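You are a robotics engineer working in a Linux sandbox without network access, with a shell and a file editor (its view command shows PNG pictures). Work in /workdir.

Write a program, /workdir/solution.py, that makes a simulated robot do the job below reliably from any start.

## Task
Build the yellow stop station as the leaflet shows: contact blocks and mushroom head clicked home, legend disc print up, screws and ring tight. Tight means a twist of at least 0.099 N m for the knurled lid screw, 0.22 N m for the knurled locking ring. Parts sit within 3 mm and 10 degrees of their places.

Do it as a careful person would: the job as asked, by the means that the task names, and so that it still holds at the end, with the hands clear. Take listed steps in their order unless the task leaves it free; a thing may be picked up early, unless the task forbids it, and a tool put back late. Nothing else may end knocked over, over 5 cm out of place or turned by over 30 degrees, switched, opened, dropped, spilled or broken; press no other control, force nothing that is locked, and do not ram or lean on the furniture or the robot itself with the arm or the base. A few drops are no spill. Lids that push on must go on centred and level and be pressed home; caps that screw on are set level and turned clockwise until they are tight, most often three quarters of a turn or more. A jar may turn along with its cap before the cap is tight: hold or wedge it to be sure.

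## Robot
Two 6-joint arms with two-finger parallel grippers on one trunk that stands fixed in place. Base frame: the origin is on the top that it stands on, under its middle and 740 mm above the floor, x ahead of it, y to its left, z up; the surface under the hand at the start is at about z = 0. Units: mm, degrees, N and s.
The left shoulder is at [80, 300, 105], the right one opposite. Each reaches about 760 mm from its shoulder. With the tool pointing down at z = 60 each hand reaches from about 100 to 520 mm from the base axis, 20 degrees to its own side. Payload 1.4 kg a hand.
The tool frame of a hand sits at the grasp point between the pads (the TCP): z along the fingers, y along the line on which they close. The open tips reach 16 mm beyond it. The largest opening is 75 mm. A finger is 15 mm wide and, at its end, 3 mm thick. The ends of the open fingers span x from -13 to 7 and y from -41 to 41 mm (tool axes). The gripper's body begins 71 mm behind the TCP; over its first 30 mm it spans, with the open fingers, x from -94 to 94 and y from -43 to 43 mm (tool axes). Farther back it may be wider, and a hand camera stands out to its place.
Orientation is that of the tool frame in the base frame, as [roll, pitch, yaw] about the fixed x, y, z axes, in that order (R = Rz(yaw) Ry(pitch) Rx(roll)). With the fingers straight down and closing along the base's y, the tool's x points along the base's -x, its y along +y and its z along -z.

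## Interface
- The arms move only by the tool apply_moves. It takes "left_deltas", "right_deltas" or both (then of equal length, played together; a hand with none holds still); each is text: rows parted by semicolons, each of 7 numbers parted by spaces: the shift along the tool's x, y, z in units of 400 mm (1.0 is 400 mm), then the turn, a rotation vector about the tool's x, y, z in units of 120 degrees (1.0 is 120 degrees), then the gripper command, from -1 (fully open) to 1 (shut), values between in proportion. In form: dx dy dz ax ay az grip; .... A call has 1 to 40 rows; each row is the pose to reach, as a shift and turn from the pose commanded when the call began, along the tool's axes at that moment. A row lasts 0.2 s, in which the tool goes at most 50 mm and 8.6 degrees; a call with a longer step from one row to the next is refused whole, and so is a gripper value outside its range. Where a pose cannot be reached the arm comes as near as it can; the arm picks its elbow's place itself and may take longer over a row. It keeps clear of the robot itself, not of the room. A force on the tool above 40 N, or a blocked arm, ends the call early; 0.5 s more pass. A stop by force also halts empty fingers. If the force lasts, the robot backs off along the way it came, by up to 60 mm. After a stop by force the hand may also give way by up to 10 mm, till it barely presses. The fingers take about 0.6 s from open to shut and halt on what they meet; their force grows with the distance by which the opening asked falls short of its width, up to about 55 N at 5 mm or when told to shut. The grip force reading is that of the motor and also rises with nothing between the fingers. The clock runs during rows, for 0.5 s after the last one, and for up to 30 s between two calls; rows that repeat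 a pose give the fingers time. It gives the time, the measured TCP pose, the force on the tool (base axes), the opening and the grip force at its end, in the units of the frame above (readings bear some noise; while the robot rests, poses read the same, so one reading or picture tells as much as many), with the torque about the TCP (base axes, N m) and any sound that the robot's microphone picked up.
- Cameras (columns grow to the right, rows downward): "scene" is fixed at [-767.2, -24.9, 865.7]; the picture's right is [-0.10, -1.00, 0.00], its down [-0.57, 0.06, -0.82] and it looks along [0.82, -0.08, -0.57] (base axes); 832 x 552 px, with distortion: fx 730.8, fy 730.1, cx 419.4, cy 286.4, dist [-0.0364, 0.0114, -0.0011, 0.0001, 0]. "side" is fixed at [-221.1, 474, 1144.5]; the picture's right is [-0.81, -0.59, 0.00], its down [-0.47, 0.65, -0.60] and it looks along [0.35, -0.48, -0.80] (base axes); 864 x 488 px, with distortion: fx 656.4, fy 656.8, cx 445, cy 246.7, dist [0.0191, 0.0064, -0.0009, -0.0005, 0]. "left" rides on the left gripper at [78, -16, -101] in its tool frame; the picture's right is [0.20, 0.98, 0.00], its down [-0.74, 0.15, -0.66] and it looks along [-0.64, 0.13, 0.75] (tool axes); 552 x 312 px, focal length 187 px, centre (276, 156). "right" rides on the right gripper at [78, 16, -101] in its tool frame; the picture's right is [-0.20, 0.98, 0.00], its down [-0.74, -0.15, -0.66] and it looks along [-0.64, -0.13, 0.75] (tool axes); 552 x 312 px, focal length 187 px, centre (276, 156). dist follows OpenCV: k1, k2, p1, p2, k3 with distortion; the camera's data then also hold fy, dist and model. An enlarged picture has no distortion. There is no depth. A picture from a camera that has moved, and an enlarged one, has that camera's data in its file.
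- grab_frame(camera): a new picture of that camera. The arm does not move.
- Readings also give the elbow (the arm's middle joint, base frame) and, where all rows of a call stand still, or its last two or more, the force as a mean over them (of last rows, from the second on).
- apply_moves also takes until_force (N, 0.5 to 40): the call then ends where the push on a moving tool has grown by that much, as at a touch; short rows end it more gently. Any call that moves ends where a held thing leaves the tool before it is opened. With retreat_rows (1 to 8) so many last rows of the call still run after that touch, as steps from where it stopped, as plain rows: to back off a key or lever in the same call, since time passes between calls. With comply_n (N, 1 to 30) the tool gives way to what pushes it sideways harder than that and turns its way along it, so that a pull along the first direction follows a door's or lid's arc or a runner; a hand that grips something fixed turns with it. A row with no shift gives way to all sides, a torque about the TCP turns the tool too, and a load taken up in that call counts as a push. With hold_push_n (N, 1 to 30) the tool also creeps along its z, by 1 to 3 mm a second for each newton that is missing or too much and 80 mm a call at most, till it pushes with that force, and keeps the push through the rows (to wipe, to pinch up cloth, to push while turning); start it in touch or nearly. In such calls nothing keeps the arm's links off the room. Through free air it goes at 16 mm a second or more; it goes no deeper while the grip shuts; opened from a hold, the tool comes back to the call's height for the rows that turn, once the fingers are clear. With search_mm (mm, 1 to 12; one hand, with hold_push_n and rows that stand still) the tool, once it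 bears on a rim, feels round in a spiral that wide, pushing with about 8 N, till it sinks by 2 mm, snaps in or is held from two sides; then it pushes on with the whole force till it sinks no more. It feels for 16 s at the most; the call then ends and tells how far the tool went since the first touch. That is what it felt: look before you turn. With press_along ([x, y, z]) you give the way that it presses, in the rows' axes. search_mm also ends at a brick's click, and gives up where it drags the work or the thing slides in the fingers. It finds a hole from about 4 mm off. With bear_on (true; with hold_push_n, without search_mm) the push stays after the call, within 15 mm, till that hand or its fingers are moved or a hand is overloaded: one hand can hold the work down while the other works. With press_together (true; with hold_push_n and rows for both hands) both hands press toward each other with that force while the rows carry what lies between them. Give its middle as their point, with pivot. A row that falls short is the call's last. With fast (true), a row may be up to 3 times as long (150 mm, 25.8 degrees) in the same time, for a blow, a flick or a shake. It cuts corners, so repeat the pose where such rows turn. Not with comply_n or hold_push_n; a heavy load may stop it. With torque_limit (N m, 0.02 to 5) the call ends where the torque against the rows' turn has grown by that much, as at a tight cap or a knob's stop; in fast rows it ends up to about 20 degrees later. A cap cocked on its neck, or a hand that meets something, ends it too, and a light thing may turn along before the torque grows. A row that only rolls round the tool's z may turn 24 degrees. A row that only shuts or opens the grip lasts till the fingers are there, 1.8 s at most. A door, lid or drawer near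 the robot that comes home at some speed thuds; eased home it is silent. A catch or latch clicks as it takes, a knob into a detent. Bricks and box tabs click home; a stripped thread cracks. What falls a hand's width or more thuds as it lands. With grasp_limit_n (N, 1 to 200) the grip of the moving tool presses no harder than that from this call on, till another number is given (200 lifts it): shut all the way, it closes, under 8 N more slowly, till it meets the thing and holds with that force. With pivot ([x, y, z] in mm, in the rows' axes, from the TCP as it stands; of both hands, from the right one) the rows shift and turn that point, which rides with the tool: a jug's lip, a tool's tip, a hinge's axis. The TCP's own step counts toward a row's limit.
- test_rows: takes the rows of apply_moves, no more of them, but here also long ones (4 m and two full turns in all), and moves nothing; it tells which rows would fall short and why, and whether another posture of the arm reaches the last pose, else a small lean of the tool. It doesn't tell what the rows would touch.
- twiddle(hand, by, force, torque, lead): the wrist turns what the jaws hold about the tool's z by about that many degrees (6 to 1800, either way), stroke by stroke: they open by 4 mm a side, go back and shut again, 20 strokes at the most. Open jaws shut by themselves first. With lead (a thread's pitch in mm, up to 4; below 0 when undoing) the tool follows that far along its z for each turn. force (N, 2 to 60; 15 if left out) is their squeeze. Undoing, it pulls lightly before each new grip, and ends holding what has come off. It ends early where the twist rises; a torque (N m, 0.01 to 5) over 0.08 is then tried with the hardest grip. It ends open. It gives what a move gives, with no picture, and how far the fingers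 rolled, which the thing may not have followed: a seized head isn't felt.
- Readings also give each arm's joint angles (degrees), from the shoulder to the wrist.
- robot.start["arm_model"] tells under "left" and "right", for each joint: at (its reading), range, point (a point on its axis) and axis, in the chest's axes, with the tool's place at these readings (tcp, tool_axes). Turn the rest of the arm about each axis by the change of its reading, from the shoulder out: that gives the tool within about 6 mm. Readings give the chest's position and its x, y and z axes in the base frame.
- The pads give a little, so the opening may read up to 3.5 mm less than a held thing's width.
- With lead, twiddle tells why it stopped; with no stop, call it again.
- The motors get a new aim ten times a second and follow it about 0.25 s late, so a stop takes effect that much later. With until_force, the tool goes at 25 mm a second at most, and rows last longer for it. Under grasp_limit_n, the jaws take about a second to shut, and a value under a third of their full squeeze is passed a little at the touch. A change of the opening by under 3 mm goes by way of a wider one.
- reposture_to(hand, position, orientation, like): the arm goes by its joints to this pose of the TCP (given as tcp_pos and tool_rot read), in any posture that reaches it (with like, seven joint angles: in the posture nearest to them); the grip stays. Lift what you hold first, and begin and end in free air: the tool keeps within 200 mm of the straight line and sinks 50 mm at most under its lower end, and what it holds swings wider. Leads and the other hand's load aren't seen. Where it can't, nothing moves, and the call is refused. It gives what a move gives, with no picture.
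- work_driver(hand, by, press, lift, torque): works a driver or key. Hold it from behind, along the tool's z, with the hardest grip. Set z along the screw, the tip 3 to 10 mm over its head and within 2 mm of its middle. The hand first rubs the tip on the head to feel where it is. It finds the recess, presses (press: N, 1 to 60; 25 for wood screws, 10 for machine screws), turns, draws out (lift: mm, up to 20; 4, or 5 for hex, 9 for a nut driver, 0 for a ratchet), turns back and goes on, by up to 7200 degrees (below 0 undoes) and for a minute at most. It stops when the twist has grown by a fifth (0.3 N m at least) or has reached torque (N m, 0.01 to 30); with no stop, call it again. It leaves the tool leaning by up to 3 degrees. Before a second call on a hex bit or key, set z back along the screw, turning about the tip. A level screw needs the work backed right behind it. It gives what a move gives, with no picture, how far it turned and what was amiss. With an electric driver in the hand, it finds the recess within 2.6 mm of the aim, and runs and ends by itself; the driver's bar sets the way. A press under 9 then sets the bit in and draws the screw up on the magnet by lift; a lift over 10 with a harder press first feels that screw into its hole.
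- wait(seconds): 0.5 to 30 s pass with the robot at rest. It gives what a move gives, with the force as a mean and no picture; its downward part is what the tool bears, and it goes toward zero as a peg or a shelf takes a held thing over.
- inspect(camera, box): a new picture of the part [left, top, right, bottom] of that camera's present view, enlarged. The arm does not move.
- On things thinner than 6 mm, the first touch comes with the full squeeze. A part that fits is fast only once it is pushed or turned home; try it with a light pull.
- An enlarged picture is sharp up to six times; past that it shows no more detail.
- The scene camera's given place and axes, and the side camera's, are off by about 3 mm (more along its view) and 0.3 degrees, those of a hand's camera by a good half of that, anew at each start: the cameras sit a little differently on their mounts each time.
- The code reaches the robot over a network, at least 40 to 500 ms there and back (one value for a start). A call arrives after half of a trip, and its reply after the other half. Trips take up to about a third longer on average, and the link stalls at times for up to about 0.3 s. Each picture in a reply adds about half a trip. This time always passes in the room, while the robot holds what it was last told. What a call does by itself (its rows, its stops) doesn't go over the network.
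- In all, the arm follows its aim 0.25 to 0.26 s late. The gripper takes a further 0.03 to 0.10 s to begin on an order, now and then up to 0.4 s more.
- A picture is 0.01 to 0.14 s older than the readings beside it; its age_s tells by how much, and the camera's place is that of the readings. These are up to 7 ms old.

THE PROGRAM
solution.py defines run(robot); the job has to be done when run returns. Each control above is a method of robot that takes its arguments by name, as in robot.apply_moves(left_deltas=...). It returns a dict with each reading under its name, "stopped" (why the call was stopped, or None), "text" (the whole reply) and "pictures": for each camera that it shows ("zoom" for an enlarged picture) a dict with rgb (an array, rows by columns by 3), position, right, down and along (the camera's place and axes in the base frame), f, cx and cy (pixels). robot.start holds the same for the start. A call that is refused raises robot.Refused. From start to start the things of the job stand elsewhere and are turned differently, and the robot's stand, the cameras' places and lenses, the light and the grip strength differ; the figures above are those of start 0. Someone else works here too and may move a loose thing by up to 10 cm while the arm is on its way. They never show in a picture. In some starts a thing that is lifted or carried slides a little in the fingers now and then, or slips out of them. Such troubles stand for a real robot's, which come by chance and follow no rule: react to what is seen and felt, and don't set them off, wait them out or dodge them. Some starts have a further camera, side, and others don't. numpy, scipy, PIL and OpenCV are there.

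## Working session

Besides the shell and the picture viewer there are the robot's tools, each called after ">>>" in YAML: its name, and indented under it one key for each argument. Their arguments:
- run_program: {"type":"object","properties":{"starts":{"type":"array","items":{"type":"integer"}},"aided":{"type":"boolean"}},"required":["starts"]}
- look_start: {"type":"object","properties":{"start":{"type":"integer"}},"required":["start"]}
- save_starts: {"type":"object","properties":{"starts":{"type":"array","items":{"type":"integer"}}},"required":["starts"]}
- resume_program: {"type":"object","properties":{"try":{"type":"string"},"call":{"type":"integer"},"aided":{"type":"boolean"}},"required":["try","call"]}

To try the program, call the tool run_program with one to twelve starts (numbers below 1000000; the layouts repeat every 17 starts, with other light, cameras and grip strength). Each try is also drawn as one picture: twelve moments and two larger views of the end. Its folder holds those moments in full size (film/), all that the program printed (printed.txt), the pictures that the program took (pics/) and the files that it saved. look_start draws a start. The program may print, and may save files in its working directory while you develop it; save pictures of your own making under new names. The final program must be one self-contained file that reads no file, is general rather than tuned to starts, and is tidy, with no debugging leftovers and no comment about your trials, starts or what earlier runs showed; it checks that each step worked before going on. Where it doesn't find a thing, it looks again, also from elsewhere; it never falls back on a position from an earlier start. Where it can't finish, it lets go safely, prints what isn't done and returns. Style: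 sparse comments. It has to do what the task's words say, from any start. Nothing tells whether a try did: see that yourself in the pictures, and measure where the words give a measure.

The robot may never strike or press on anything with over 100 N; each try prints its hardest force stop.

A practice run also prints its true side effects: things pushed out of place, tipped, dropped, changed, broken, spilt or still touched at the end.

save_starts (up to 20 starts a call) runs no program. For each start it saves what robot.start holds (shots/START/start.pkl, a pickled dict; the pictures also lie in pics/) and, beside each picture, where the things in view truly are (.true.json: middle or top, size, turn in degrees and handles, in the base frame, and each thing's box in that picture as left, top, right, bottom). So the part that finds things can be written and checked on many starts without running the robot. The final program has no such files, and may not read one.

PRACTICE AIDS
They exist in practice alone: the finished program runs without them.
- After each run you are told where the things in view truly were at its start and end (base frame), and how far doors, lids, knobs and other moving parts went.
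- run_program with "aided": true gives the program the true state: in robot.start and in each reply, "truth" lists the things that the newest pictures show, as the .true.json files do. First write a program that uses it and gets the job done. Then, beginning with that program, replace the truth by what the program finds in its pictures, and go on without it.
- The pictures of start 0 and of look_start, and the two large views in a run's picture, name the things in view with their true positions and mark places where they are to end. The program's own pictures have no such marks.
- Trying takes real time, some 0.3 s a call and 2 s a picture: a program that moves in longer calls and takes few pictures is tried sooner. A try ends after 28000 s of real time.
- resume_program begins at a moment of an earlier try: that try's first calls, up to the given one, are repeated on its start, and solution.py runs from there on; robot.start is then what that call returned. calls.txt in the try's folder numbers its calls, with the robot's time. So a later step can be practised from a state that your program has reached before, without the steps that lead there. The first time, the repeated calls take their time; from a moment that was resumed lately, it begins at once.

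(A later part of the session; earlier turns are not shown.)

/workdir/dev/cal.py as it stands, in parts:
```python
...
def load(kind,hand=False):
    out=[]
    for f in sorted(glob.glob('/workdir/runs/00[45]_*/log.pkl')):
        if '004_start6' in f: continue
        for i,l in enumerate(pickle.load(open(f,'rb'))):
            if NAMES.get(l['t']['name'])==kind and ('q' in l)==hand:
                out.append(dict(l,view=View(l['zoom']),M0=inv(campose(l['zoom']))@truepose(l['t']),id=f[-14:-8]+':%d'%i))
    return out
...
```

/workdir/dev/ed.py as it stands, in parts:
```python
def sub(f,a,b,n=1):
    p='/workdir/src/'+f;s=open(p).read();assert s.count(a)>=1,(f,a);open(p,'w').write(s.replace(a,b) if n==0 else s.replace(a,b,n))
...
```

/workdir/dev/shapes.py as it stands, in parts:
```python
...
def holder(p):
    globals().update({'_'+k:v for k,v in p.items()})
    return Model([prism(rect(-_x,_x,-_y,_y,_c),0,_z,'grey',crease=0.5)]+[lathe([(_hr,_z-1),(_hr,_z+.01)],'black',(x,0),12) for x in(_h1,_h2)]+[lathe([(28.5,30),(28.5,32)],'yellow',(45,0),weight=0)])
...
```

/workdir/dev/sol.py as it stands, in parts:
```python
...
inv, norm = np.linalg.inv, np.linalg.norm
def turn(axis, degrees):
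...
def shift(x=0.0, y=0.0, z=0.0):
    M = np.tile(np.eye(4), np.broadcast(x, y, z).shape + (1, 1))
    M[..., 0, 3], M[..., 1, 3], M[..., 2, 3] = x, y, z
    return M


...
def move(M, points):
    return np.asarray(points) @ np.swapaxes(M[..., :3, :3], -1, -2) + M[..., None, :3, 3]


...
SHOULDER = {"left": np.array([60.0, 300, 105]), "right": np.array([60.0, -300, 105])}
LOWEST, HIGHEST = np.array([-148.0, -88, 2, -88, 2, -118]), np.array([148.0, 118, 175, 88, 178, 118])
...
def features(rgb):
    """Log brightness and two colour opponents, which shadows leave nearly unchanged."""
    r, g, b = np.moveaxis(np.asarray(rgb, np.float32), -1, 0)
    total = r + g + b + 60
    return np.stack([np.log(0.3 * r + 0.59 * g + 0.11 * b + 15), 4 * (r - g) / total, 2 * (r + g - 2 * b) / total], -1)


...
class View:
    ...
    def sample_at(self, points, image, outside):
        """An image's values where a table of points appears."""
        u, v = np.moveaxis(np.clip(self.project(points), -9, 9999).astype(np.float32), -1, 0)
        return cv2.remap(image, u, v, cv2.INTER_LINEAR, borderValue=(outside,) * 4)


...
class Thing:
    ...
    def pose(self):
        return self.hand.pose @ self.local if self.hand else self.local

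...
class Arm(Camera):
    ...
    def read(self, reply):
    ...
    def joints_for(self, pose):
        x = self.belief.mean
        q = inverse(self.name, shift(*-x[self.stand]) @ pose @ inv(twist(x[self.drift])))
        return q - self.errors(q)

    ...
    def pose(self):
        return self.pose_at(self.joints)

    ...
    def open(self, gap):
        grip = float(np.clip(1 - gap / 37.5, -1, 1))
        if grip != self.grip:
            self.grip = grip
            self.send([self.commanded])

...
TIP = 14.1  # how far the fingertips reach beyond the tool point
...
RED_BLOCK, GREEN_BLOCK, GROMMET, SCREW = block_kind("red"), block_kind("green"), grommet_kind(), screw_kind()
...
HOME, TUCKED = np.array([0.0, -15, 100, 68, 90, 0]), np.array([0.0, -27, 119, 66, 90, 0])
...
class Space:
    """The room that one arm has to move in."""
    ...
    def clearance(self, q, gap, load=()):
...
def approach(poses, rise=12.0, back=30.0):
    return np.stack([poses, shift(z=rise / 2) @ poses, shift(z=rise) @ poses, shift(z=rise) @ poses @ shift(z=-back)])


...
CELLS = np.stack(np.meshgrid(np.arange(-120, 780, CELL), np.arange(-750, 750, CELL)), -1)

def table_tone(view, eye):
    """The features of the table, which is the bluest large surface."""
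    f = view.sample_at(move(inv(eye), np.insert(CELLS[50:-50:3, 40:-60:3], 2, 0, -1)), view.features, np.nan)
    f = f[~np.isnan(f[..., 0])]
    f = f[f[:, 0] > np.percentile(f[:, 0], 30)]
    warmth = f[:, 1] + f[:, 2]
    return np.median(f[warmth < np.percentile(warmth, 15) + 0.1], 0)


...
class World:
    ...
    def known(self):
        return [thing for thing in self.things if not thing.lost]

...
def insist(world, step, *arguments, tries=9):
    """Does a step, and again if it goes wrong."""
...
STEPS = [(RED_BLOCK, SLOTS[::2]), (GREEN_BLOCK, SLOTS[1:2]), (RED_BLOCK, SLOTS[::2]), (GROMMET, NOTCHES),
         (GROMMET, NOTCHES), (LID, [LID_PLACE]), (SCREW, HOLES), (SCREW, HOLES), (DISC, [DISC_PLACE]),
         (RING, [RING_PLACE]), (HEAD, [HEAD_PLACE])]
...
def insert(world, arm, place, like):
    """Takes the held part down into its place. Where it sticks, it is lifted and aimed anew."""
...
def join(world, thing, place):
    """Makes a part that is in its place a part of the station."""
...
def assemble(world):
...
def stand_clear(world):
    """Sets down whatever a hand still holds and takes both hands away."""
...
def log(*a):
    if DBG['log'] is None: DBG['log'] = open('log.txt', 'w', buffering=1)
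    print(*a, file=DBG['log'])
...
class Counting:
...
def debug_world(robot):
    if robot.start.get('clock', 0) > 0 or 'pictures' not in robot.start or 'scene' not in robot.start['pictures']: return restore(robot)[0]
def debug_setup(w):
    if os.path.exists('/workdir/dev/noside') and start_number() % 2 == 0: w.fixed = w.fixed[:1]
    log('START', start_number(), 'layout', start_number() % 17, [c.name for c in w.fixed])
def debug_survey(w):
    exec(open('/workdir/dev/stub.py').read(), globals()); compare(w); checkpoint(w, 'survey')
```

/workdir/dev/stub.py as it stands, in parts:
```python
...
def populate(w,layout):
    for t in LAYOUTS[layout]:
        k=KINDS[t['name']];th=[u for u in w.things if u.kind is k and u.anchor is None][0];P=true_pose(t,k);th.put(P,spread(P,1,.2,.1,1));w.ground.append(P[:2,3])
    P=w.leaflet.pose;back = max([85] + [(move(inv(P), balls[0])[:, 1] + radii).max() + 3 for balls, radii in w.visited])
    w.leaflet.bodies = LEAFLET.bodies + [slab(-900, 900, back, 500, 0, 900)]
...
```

```bash
cd /workdir; cat dev/stub.py dev/tplan.py dev/x23.py dev/x22.py dev/L.sh build.py; cat src/c_vision.py
```

```text
KINDS={'stop station base':BASE,'stop station lid':LID,'red block':RED_BLOCK,'green block':GREEN_BLOCK,'cable grommet':GROMMET,'knurled lid screw':SCREW,'knurled locking ring':RING,'mushroom head':HEAD,'legend disc':DISC,'screw holder':HOLDER,'stop station leaflet':LEAFLET}
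LAYOUTS=pickle.load(open('/workdir/dev/layouts.pkl','rb'))
def true_pose(t,kind):
    c=np.array(t['centre'],float)
    if kind is SCREW:
        R=turn('z',t['yaw'])@turn('x',90);c=c+R[:3,:3]@[0,0,10];return shift(c[0],c[1],7.7)@turn('z',t['yaw']-90)@turn('y',90)
    return shift(c[0],c[1],30 if kind is DISC else 0)@turn('z',t['yaw'])
def populate(w,layout):
    for t in LAYOUTS[layout]:
        k=KINDS[t['name']];th=[u for u in w.things if u.kind is k and u.anchor is None][0];P=true_pose(t,k);th.put(P,spread(P,1,.2,.1,1));w.ground.append(P[:2,3])
    P=w.leaflet.pose;back = max([85] + [(move(inv(P), balls[0])[:, 1] + radii).max() + 3 for balls, radii in w.visited])
    w.leaflet.bodies = LEAFLET.bodies + [slab(-900, 900, back, 500, 0, 900)]
def compare(w):
    lay=int(os.getcwd().split('start')[-1])%17;out=[];T=[(KINDS[t['name']],true_pose(t,KINDS[t['name']])) for t in LAYOUTS[lay]]
    E=[P for k,P in T if k is BASE][0][:3,3]-w.station.pose[:3,3]
    for th in w.things:
        if th.anchor is None: out.append(th.kind.name+' MISSING');continue
        P=min([P for k,P in T if k is th.kind],key=lambda P:norm(P[:3,3]-th.pose[:3,3]));d=th.pose[:3,3]+E-P[:3,3]
        a=min(norm(untwist(inv(P@M)@th.pose)[3:]) for M in th.kind.turns)
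        out.append('%s %.0f/%.0f%s'%(th.kind.name[:4],norm(d[:2]),a*(not th.kind.round or a>12),' WRONG' if norm(d[:2])>15 or a>15 else ''))
    log('SURVEY',lay,E.round(),'t=%.0f n=%d'%(w.arms[0].reply['clock'],w.robot.n),*out)
exec(open('/workdir/dev/sol.py').read());exec(open('/workdir/dev/stub.py').read())
import sys
class R: pass
for s in map(int,sys.argv[1:]):
    r=R();r.start=pickle.load(open(f'/workdir/shots/{s}/start.pkl','rb'));w=World(r);populate(w,s%17);w.belief.mean[w.arms[0].stand]=[float(os.environ.get('DX',0)),float(os.environ.get('DY',0)),0];t0=time.time()
    for a in w.arms: a.joints=TUCKED+[-30 if a.name=='right' else 10,0,0,0,0,0]
    min(w.arms,key=lambda a:norm(w.station.middle-SHOULDER[a.name])).met=True
    print('== layout',s,w.station.pose[:2,3]);out=[]
    for kind,places in STEPS:
        th=min([t for t in w.things if t.kind is kind],key=lambda t:norm(t.middle-w.station.middle));places=vacant(w,places);o=kind.name[:5];pl=None
        for k in range(5):
            try:
                L=[];log=lambda *a:L.append(a);arm,g,sk,direct=choose_grasp(w,th,places);arm.met=True
                P=th.pose;arm.joints,q0=arm.joints_for(P@g.pose),arm.joints;th.put(inv(arm.pose)@P,np.eye(6),arm);arm.load=th;arm.gap=g.width;arm.chances=3*direct
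                pl,M=choose_place(w,arm,places) if direct else (None,None)
                if not pl: M=choose_stopover(w,arm,places)
            except Trouble as e: o+=' FAIL@'+str(th.pose[:2,3])+str(e);arm.load=None;break
            finally: arm.load=None;arm.joints=q0
            o+=' %s%s/%s%s'%(arm.name[0],L[0][4][6:],L[0][6][5:],('*' if g.cost>=ROUGH else '')+(str(sk) if any(sk) else '')+('>%s'%L[1][2] if pl else ''))
            if pl: break
            th.put(shift(z=-kind.bottom(M))@M,np.eye(6))
        if kind in THREADS and pl:
            th.put(w.station.pose@pl.pose,np.eye(6));L=[];log=lambda *a:L.append(a)
            try: tl,en=widest_stroke(w,w.nearest_arm,th,pl,THREADS[kind]);o+=' st%d/%d'%(3*len(tl),leaning(tl[0]))
            except Trouble as e: o+=' NOSTROKE'
        join(w,th,pl or places[0]);out.append(o)
    print('  ',' | '.join(out),'%.0fs'%(time.time()-t0))
def far(world):
    things = [t for t in world.things if t.kind is SCREW]
    search(world, things)
    thing = max((t for t in things if not t.lost), key=lambda t: norm(t.middle - SHOULDER['right']))
    arm, grasp, makeshift, direct = choose_grasp(world, thing, HOLES)
    pick(world, arm, thing, grasp, makeshift)
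    log('PICKED', untwist(inv(PADS) @ thing.local))
    set_down(world, arm, choose_stopover(world, arm, HOLES))
    log('SET', thing.pose[:3, 3])
def run(robot):
    robot = Counting(robot); world = World(robot); debug_setup(world)
    insist(world, survey, tries=3); debug_survey(world)
    try: insist(world, far, tries=4)
    except Trouble: pass
    log('END t=%.0f' % world.arms[0].reply['clock'])
def yaw_of(robot, arm, name):
    r = robot.inspect(camera=arm.name, box=[0, 0, 552, 312]); T = r['truth']
    T = T if isinstance(T, list) else T.get('things', T)
    if not DBG.get('once'): DBG['once'] = 1; log(str(T)[:1500])
    t = max((t for t in T if name in t['name']), key=lambda t: t.get('centre', t.get('middle'))[2]); return t.get('yaw', t.get('turn'))
_wring = wring
def wring(arm, path, twist):
    name = 'screw' if arm.gap < 30 else 'ring'
    log('yaw before', yaw_of(arm.world.robot, arm, 'lid screw' if name == 'screw' else name)); r = _wring(arm, path, twist); log('yaw after', yaw_of(arm.world.robot, arm, 'lid screw' if name == 'screw' else name)); return r
def run(robot):
    robot = Counting(robot); world, thing, place = restore(robot)
    thread = THREADS[thing.kind]; arm = world.nearest_arm; name = 'lid screw' if thing.kind is SCREW else 'ring'
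    screw_down(world, thing, place)
    def joints(poses, up=0.0):
        return arm.joints_for(shift(z=up) @ world.station.pose @ poses)
    (tools, entry), gap = widest_stroke(world, arm, thing, place, thread), thread.width + 9
    arm.sink(world.station.pose @ tools[entry], 20)
    arm.send(arm.rows_along(joints(tools[np.linspace(entry, 25, abs(25 - entry) + 1, dtype=int)], 1), 3.4), fast=True)
    arm.settle(world.station.pose @ tools[25], 6)
    lead = arm.lead(arm.pose[:3, 3], 8); arm.shut(); path = joints(tools)
    arm.send(path[25] + np.outer([0.3, 0.7, 1], lead))
    for ks in (range(24, 4, -1), range(6, 33)):
        felt = []
        for k in ks:
            arm.send([path[k] + lead]); T = np.array(arm.reply[arm.name + "_ft_torque"])
            felt.append((k * 3, yaw_of(robot, arm, name), T[2], (arm.commanded - arm.joints)[5] * STIFFNESS[5], arm.gap))
        for row in np.array(felt).T: log(row)
    arm.open(gap)
#!/bin/bash
# L.sh start [from-pattern-count]
d=$(ls -d /workdir/runs/*_start$1 | tail -1)
grep -v ' ok s=0.[789]' $d/log.txt | grep -v ' ok s=1' | grep -v ' rec ' | grep -v '  miss' | grep -v 'at grasp' | cut -c1-${2:-170}
import sys,glob,re
final='final' in sys.argv
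files=sorted(glob.glob('/workdir/src/[a-y]_*.py'))
extra=[a for a in sys.argv[1:] if a.endswith('.py')]
text='\n\n'.join(open(f).read().rstrip('\n')+'\n' for f in files+([] if final else ['/workdir/src/z_debug.py'])+extra)
if final: text=''.join(l for l in text.splitlines(True) if not l.rstrip().endswith('#dbg'))
open('/workdir/dev/sol.py' if 'lib' in sys.argv else '/workdir/solution.py','w').write(text)
if 'lib' not in sys.argv and not final and not extra: open('/workdir/dev/sol.py','w').write(text)
compile(text,'solution','exec');print(len(text.splitlines()),'lines')
# ---------------------------------------------------------------------------------------------- outline fitting


def features(rgb):
    """Log brightness and two colour opponents, which shadows leave nearly unchanged."""
    r, g, b = np.moveaxis(np.asarray(rgb, np.float32), -1, 0)
    total = r + g + b + 60
    return np.stack([np.log(0.3 * r + 0.59 * g + 0.11 * b + 15), 4 * (r - g) / total, 2 * (r + g - 2 * b) / total], -1)


def expected_contrasts():
    f = features(list(COLOURS.values()))
    steps = f[:, None] - f[None]
    steps[..., 0] = np.sign(steps[..., 0]) * np.maximum(abs(steps[..., 0]) - 0.3, 0)
    return steps


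CONTRAST = expected_contrasts()


def picture_pose(picture):
    axes = Rotation.from_matrix(np.c_[picture["right"], picture["down"], picture["along"]]).as_matrix()
    return frame(axes, picture["position"])


class View:
    def __init__(self, picture):
        self.rgb, self.focal = picture["rgb"], picture["f"]
        self.centre, self.size = np.array([picture["cx"], picture["cy"]]) - 0.5, np.array(self.rgb.shape[1::-1])
        self.features = cv2.GaussianBlur(features(self.rgb), (0, 0), 0.7)

    def project(self, points):
        return points[..., :2] / np.maximum(points[..., 2:], 1) * self.focal + self.centre

    def rays(self, pixels):
        return np.c_[(np.asarray(pixels) - self.centre) / self.focal, np.ones(len(pixels))]

    def sample(self, pixels):
        u, v = np.moveaxis(pixels.astype(np.float32), -1, 0)
        return cv2.remap(self.features, u, v, cv2.INTER_LINEAR, borderMode=cv2.BORDER_REPLICATE)

    def sample_at(self, points, image, outside):
        """An image's values where a table of points appears."""
        u, v = np.moveaxis(np.clip(self.project(points), -9, 9999).astype(np.float32), -1, 0)
        return cv2.remap(image, u, v, cv2.INTER_LINEAR, borderValue=(outside,) * 4)


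class Outline:
    """Points on the edges of a model that a view should show, each with the contrast to expect there."""

    def __init__(self, view, model, pose, others, spacing):
        self.view, edges, owner = view, model.edges, model.owner
        facing = model.normals @ inv(pose)[:3, 3] > model.offsets
        a, b = facing[edges[:, 2]], facing[edges[:, 3]]
        sharp = (model.normals[edges[:, 2]] * model.normals[edges[:, 3]]).sum(1) < 0.6
        corners = move(pose, model.points)
        e = np.flatnonzero(((a != b) | (a & b & sharp & (model.crease[owner] > 0))) & (model.weight[owner] > 0)
                           & (corners[edges[:, :2], 2].min(1) > 20))
        along = view.project(corners[edges[e, 1]]) - view.project(corners[edges[e, 0]])
        length = np.minimum(norm(along, axis=1), 2000) + 1e-9
        marks = np.arange(spacing / 2, length.sum(), spacing)
        k = np.searchsorted(np.cumsum(length), marks)
        rest, e = ((np.cumsum(length)[k] - marks) / length[k])[:, None], e[k]
        points, solid = model.points[edges[e, 0]] * rest + model.points[edges[e, 1]] * (1 - rest), owner[e]
        pixels, normals = view.project(move(pose, points)), along[k, ::-1] * [1, -1] / norm(along[k], axis=1)[:, None]
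        normals *= np.sign(((pixels - view.project(move(pose, model.centres))[solid]) * normals).sum(1))[:, None]

        rays = view.rays(np.r_[pixels - 1.2 * normals, pixels + 1.2 * normals])
        depth, hit, face = model.cast(pose, rays)
        material = np.where(hit < 0, MATERIAL["table"], model.material[hit])
        for other, other_pose in others:
            other_depth, other_hit, _ = other.cast(other_pose, rays)
            nearer = other_depth < depth
            depth[nearer], hit[nearer], material[nearer] = other_depth[nearer], -1, other.material[other_hit[nearer]]
        (inner, outer), depth, face = material.reshape(2, -1), np.minimum(depth, 1e6).reshape(2, -1), np.split(face, 2)
        shown = (hit[:len(e)] == solid) & (depth[1] > move(pose, points)[:, 2] - 2.5)
        shown &= ((pixels > 3) & (pixels < view.size - 4)).all(1)
        folded = ((face[0] * face[1]).sum(1) < 0.6) | (abs(depth[0] - depth[1]) > 2.5)
        free = (inner == outer) | (inner == MATERIAL["unknown"]) | (outer == MATERIAL["unknown"])
        contrast = CONTRAST[outer, inner]
        size = norm(contrast, axis=1)
        weight = model.weight[solid] * np.where(inner == outer, model.crease[solid] * folded,
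                                                np.where(free, 0.6, np.minimum(size / 0.4, 1)))
        k = shown & (weight > 0.05)
        self.points, self.normals, self.weight, self.free = points[k], normals[k], weight[k], free[k]
        self.contrast = contrast[k] / (size[k, None] + 1e-9)
        self.level = np.where(self.free, 0.03, np.clip(0.05 * size[k], 0.022, 0.07))

    def pixels(self, pose):
        return self.view.project(move(pose, self.points))

    def response(self, gradient):
        signed = np.maximum((gradient * self.contrast[:, None]).sum(2), 0)
        return np.where(self.free[:, None], norm(gradient, axis=2), signed) / self.level[:, None]

    def best_slide(self, pose, reach):
        """The pose slid across the picture, by up to reach pixels, to where the edges match best."""
        step = max(2.0, reach / 18)
        grid = np.arange(-np.ceil(reach / step), np.ceil(reach / step) + 1) * step
        slides = np.stack(np.meshgrid(grid, grid), -1).reshape(-1, 2)
        at, out = self.pixels(pose)[:, None] + slides, 0.75 * step * self.normals[:, None]
        r = self.response((self.view.sample(at + out) - self.view.sample(at - out)) / 3)
        score = self.weight @ (r * r / (1 + r * r)) * (1 - 0.15 * (slides**2).sum(1) / reach**2)
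        return shift(*slides[score.argmax()] * move(pose, self.points)[:, 2].mean() / self.view.focal) @ pose

    def find_edges(self, pose, reach):
        pixels, steps = self.pixels(pose), np.arange(-reach - 1.0, reach + 2)
        profile = self.view.sample(pixels[:, None] + steps[:, None] * self.normals[:, None])
        r = self.response((profile[:, 2:] - profile[:, :-2]) / 2)
        a, b, c = r[:, :-2], r[:, 1:-1], r[:, 2:]
        peaks = np.where((b > a) & (b >= c) & (b > 0.4), b, 0)
        k = np.argsort(-peaks, 1)[:, :4]
        a, b, c, height = (np.take_along_axis(x, k, 1) for x in (a, b, c, peaks))
        fine = np.clip((a - c) / (2 * np.minimum(a - 2 * b + c, -1e-6)), -0.5, 0.5)
        self.found = (pixels * self.normals).sum(1)[:, None] + steps[2:-2][k] + fine
        self.strength = height**2 / (1 + height**2) * np.sqrt(height / (height[:, :1] + 1e-9))

    def misses(self, pose):
        return self.found - (self.pixels(pose) * self.normals).sum(1)[:, None]

    def pull(self, pose, sigma):
        """Information matrix and vector of the found edges, for a twist of the model in its own axes."""
        miss, X = self.misses(pose), move(pose, self.points)
        share = self.strength * np.exp(-0.5 * (miss / sigma)**2)
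        total = share.sum(1)
        weight = self.weight * total / (total + 0.15) / (4 * sigma**2)
        slide = np.c_[self.normals, -(self.normals * X[:, :2]).sum(1) / X[:, 2]] * (self.view.focal / X[:, 2:])
        J = np.c_[slide @ pose[:3, :3], np.radians(np.cross(self.points, slide @ pose[:3, :3]))]
        return J.T @ (J * weight[:, None]), J.T @ (weight * (share * miss).sum(1) / (total + 1e-12))

    def support(self, pose):
        matched = (self.strength * np.exp(-0.5 * (self.misses(pose) / 1.5)**4)).max(1)
        return float(matched @ self.weight / self.weight.sum())


class Fit:
    """A model's pose in a view, from a guess and its covariance. support is the share of its outline found."""

    def __init__(self, view, model, guess, covariance, others=(), start=None):
        self.guess, self.pose = guess, guess if start is None else start
        self.support = self.length = self.surprise = 0.0
        self.covariance, precision = covariance, inv(covariance)
        middle = guess @ shift(*model.middle)
        ray, scale = middle[:3, 3] @ guess[:3, :3], view.focal / max(middle[2, 3], 20)
        bias = np.diag(np.square([0.1, 0.1, 0.1, 0.3, 0.3, 0.3]))
        bias[:3, :3] += np.outer(ray, ray) * 0.004**2
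        across = np.eye(2, 3) @ (np.eye(3) - np.outer(middle[:3, 3], [0, 0, 1]) / middle[2, 3]) @ guess[:3, :3]
        across = across @ adjoint(shift(*-model.middle))[:3]
        reach = 3 * scale * np.sqrt(np.linalg.eigvalsh(across @ covariance @ across.T)[-1])
        for sigma in ([None] if reach > 5 and start is None else []) + [4, 2.5, 1.5, 0.8]:
            self.outline = Outline(view, model, self.pose, others, 4.0 if sigma else 6.0)
            if len(self.outline.points) < 8:
                return
            if sigma is None:
                self.pose = self.outline.best_slide(self.pose, reach)
                continue
            self.outline.find_edges(self.pose, int(2.5 * sigma + 2))
            for _ in range(4):
                H, g = self.outline.pull(self.pose, sigma)
                temper = inv(np.eye(6) + H @ bias)
                self.covariance = inv(temper @ H + precision)
                back = untwist(inv(self.pose) @ guess)
                self.pose = self.pose @ twist(self.covariance @ (temper @ g + precision @ back))
        self.support, self.length = self.outline.support(self.pose), 4 * self.outline.weight.sum() / scale
        error = untwist(inv(guess) @ self.pose)
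        self.surprise = np.sqrt(error @ precision @ error)
```

```bash
cd /workdir; . dev/env.sh; cp -r src old/src_ctx5; cat > /tmp/e.py <<'EOF'
from ed import *
sub('src/h_search.py','''def table_tone(view, eye):
    """The features of the table, which is the bluest large surface."""
    f = view.sample_at(move(inv(eye), np.insert(CELLS[50:-50:3, 40:-60:3], 2, 0, -1)), view.features, np.nan)
    f = f[~np.isnan(f[..., 0])]
    f = f[f[:, 0] > np.percentile(f[:, 0], 30)]
''','''def table_tone(view, eye):
    """The features of the table, which is the bluest large surface."""
    f = view.sample_at(move(inv(eye), np.insert(CELLS[50:-50:3, 40:-60:3], 2, 0, -1)), view.features, np.nan)
    f = f[~np.isnan(f[..., 0])] if np.isfinite(f[..., 0]).sum() > 50 else view.features[::8, ::8].reshape(-1, 3)
    f = f[f[:, 0] >= np.percentile(f[:, 0], 30)]
''')
s=open('src/k_job.py').read()
i=s.index('def run(robot):')
s=s[:i]+'''def run(robot):
    world = World(robot)
    try:
        insist(world, survey, tries=3)
        assemble(world)
    except Exception as trouble:
        missing = ", ".join(kind.name for kind, _ in STEPS[len(world.filled):])
        print(f"Not done, as {trouble}: {missing}")
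    stand_clear(world)
'''
open('src/k_job.py','w').write(s)
open('src/z_debug.py','a').write('''
def run(robot):
    robot = Counting(robot); world = debug_world(robot)
    if world is None: world = World(robot); debug_setup(world)
    try:
        if not any(arm.met for arm in world.arms): insist(world, survey, tries=3); debug_survey(world)
        assemble(world)
    except Trouble as trouble: print("Not done", trouble, len(world.filled))
    except Exception:
        import traceback; log('CRASH', traceback.format_exc()); print('CRASH')
    stand_clear(world)
    log("END", len(world.filled), "t=%.0f" % max(arm.reply["clock"] for arm in world.arms), "cpu %.0f" % time.process_time(), "rss %.0f" % (__import__("resource").getrusage(0).ru_maxrss / 1e3))
''')
EOF
python3 /tmp/e.py; python3 build.py; cat > /tmp/t15.py <<'EOF'
exec(open('/workdir/dev/sol.py').read());exec(open('/workdir/dev/stub.py').read())
class R: pass
for s in (15,6,1):
    r=R();r.start=pickle.load(open(f'/workdir/shots/{s}/start.pkl','rb'));w=World(r);populate(w,s%17)
    for a in w.arms: a.joints=TUCKED+[-30 if a.name=='right' else 10,0,0,0,0,0]
    arm=w.arms[0]
    th=max([t for t in w.things if t.kind is SCREW],key=lambda t:norm(t.middle-SHOULDER['right']))
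    print(s,th.pose[:3,3],th.pose[:3,2],[(t.kind.name,t.pose[:2,3].round()) for t in w.known() if norm(t.middle-th.middle)<250], 'holder',w.holder.pose[:2,0])
    sp=Space(w,arm,[th])
    for phi in (-60,-45,-30,-15,0,15,30,45,60):
        row=[]
        for lam in (-46,-40,-32,-22,-12,0,12,22,32,40,46):
            best=None
            for az in (0,180):
                T=th.pose@shift(z=6.8)@turn('z',phi)@turn('y',-90)@turn('z',az)@turn('y',180-(lam if az==0 else -lam))
                if T[2,2]>0: T=th.pose@shift(z=6.8)@turn('z',phi)@turn('y',90)@turn('z',az)@turn('y',180-(lam if az==0 else -lam))
                corners=np.array([(x,y,TIP) for x in (-6,6) for y in (-15.7,15.7)])
                low=move(T,corners)[:,2].min(); T=T@shift(z=(low-0)/-T[2,2])
                out=[]
                for dx in range(-60,61,5):
                    q=arm.joints_for(approach(shift(dx)@T)); m=np.minimum(q - np.maximum(LOWEST, [-180, -180, 20, -180, 0, -180]), HIGHEST - q).min()
                    if m>2: out.append(dx)
                q=arm.joints_for(approach(T))
                if out and not np.isnan(q).any():
                    c=sp.clearance(q,25).min(); best=max(best or (-99,0),(max(out),c))
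            row.append('   .   ' if best is None else '%3d/%3d'%best)
        print('%4d'%phi,' '.join(row))
EOF
python3 /tmp/t15.py
```

```text
2120 lines
15 [ 738.3  -283.52    7.7 ] [0.53 0.85 0.  ] [('legend disc', array([ 577., -294.])), ('screw', array([ 738., -284.])), ('grommet', array([ 547., -156.])), ('ring', array([ 536., -363.])), ('holder', array([ 542., -265.]))] holder [ 0.77 -0.64]
 -60    .       .       .       .       .     60/-50  60/-18  60/-13  60/ -6  60/ -3  60/ -9
 -45    .       .       .       .       .       .     40/-15  55/  3  60/ -2  60/  3  60/ -2
 -30    .       .       .       .       .       .       .      5/  3  15/  3  20/ -6  20/-17
 -15    .       .       .       .       .       .       .       .       .       .       .   
   0    .       .       .       .       .       .       .       .       .       .       .   
  15    .       .       .       .       .       .       .       .       .       .       .   
  30    .       .       .       .       .       .       .       .       .       .       .   
  45    .       .       .       .       .       .       .       .       .       .       .   
  60    .       .       .       .       .       .       .       .       .       .       .   
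6 [ 661.95 -220.19    7.7 ] [ 0.69 -0.72  0.  ] [('legend disc', array([ 489., -288.])), ('screw', array([ 556., -241.])), ('screw', array([ 662., -220.])), ('grommet', array([ 426., -131.])), ('holder', array([ 462., -252.]))] holder [ 0.59 -0.81]
 -60    .       .       .       .       .       .       .       .       .       .       .   
 -45    .       .       .       .       .       .       .       .       .       .       .   
 -30    .       .       .       .       .       .       .       .       .       .       .   
 -15    .       .       .       .       .       .       .       .       .       .       .   
   0    .       .       .       .       .       .       .       .       .       .       .   
  15    .       .       .       .       .       .       .       .     10/-39  30/-52  40/-62
  30    .       .       .       .       .       .      5/  3  35/ -4  60/-23  60/-39  60/-52
  45    .       .       .       .       .     15/  3  60/  3  60/  3  60/ -8  60/-26  60/-41
  60    .       .       .       .     10/  3  60/  3  60/  3  60/  3  60/  0  60/-14  60/-28
1 [ 610.29 -500.23    7.7 ] [0.63 0.78 0.  ] [('lid', array([ 525., -410.])), ('legend disc', array([ 599., -309.])), ('screw', array([ 436., -317.])), ('screw', array([ 610., -500.])), ('holder', array([ 568., -277.]))] holder [ 0.69 -0.72]
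 -60    .       .     20/-14  60/-19  60/-21  60/-22  60/-14  60/ -4  60/-14  60/-12  60/-12
 -45    .       .       .     15/ -6  60/  0  60/  0  60/  0  60/  3  60/ -2  60/  2  60/ -2
 -30    .       .       .       .     45/  3  60/  3  60/  3  60/  3  60/  3  60/  3  60/  2
 -15    .       .       .       .       .       .     10/  3  20/  3  25/  3  30/  0  30/  3
   0    .       .       .       .       .       .       .       .       .       .       .   
  15    .       .       .       .       .       .       .       .       .       .       .   
  30    .       .       .       .       .       .       .       .       .       .       .   
  45    .       .       .       .       .       .       .       .       .       .       .   
  60    .       .       .       .       .       .       .       .       .       .       .   Traceback (most recent call last):
  File "/tmp/e.py", line 2, in <module>
    sub('src/h_search.py','''def table_tone(view, eye):
    ~~~^^^^^^^^^^^^^^^^^^^^^^^^^^^^^^^^^^^^^^^^^^^^^^^^
        """The features of the table, which is the bluest large surface."""
        ^^^^^^^^^^^^^^^^^^^^^^^^^^^^^^^^^^^^^^^^^^^^^^^^^^^^^^^^^^^^^^^^^^^
    ...<7 lines>...
        f = f[f[:, 0] >= np.percentile(f[:, 0], 30)]
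        ^^^^^^^^^^^^^^^^^^^^^^^^^^^^^^^^^^^^^^^^^^^^
    ''')
    ^^^^
  File "/workdir/dev/ed.py", line 2, in sub
    p='/workdir/src/'+f;s=open(p).read();assert s.count(a)>=1,(f,a);open(p,'w').write(s.replace(a,b) if n==0 else s.replace(a,b,n))
                          ~~~~^^^
FileNotFoundError: [Errno 2] No such file or directory: '/workdir/src/src/h_search.py'
```

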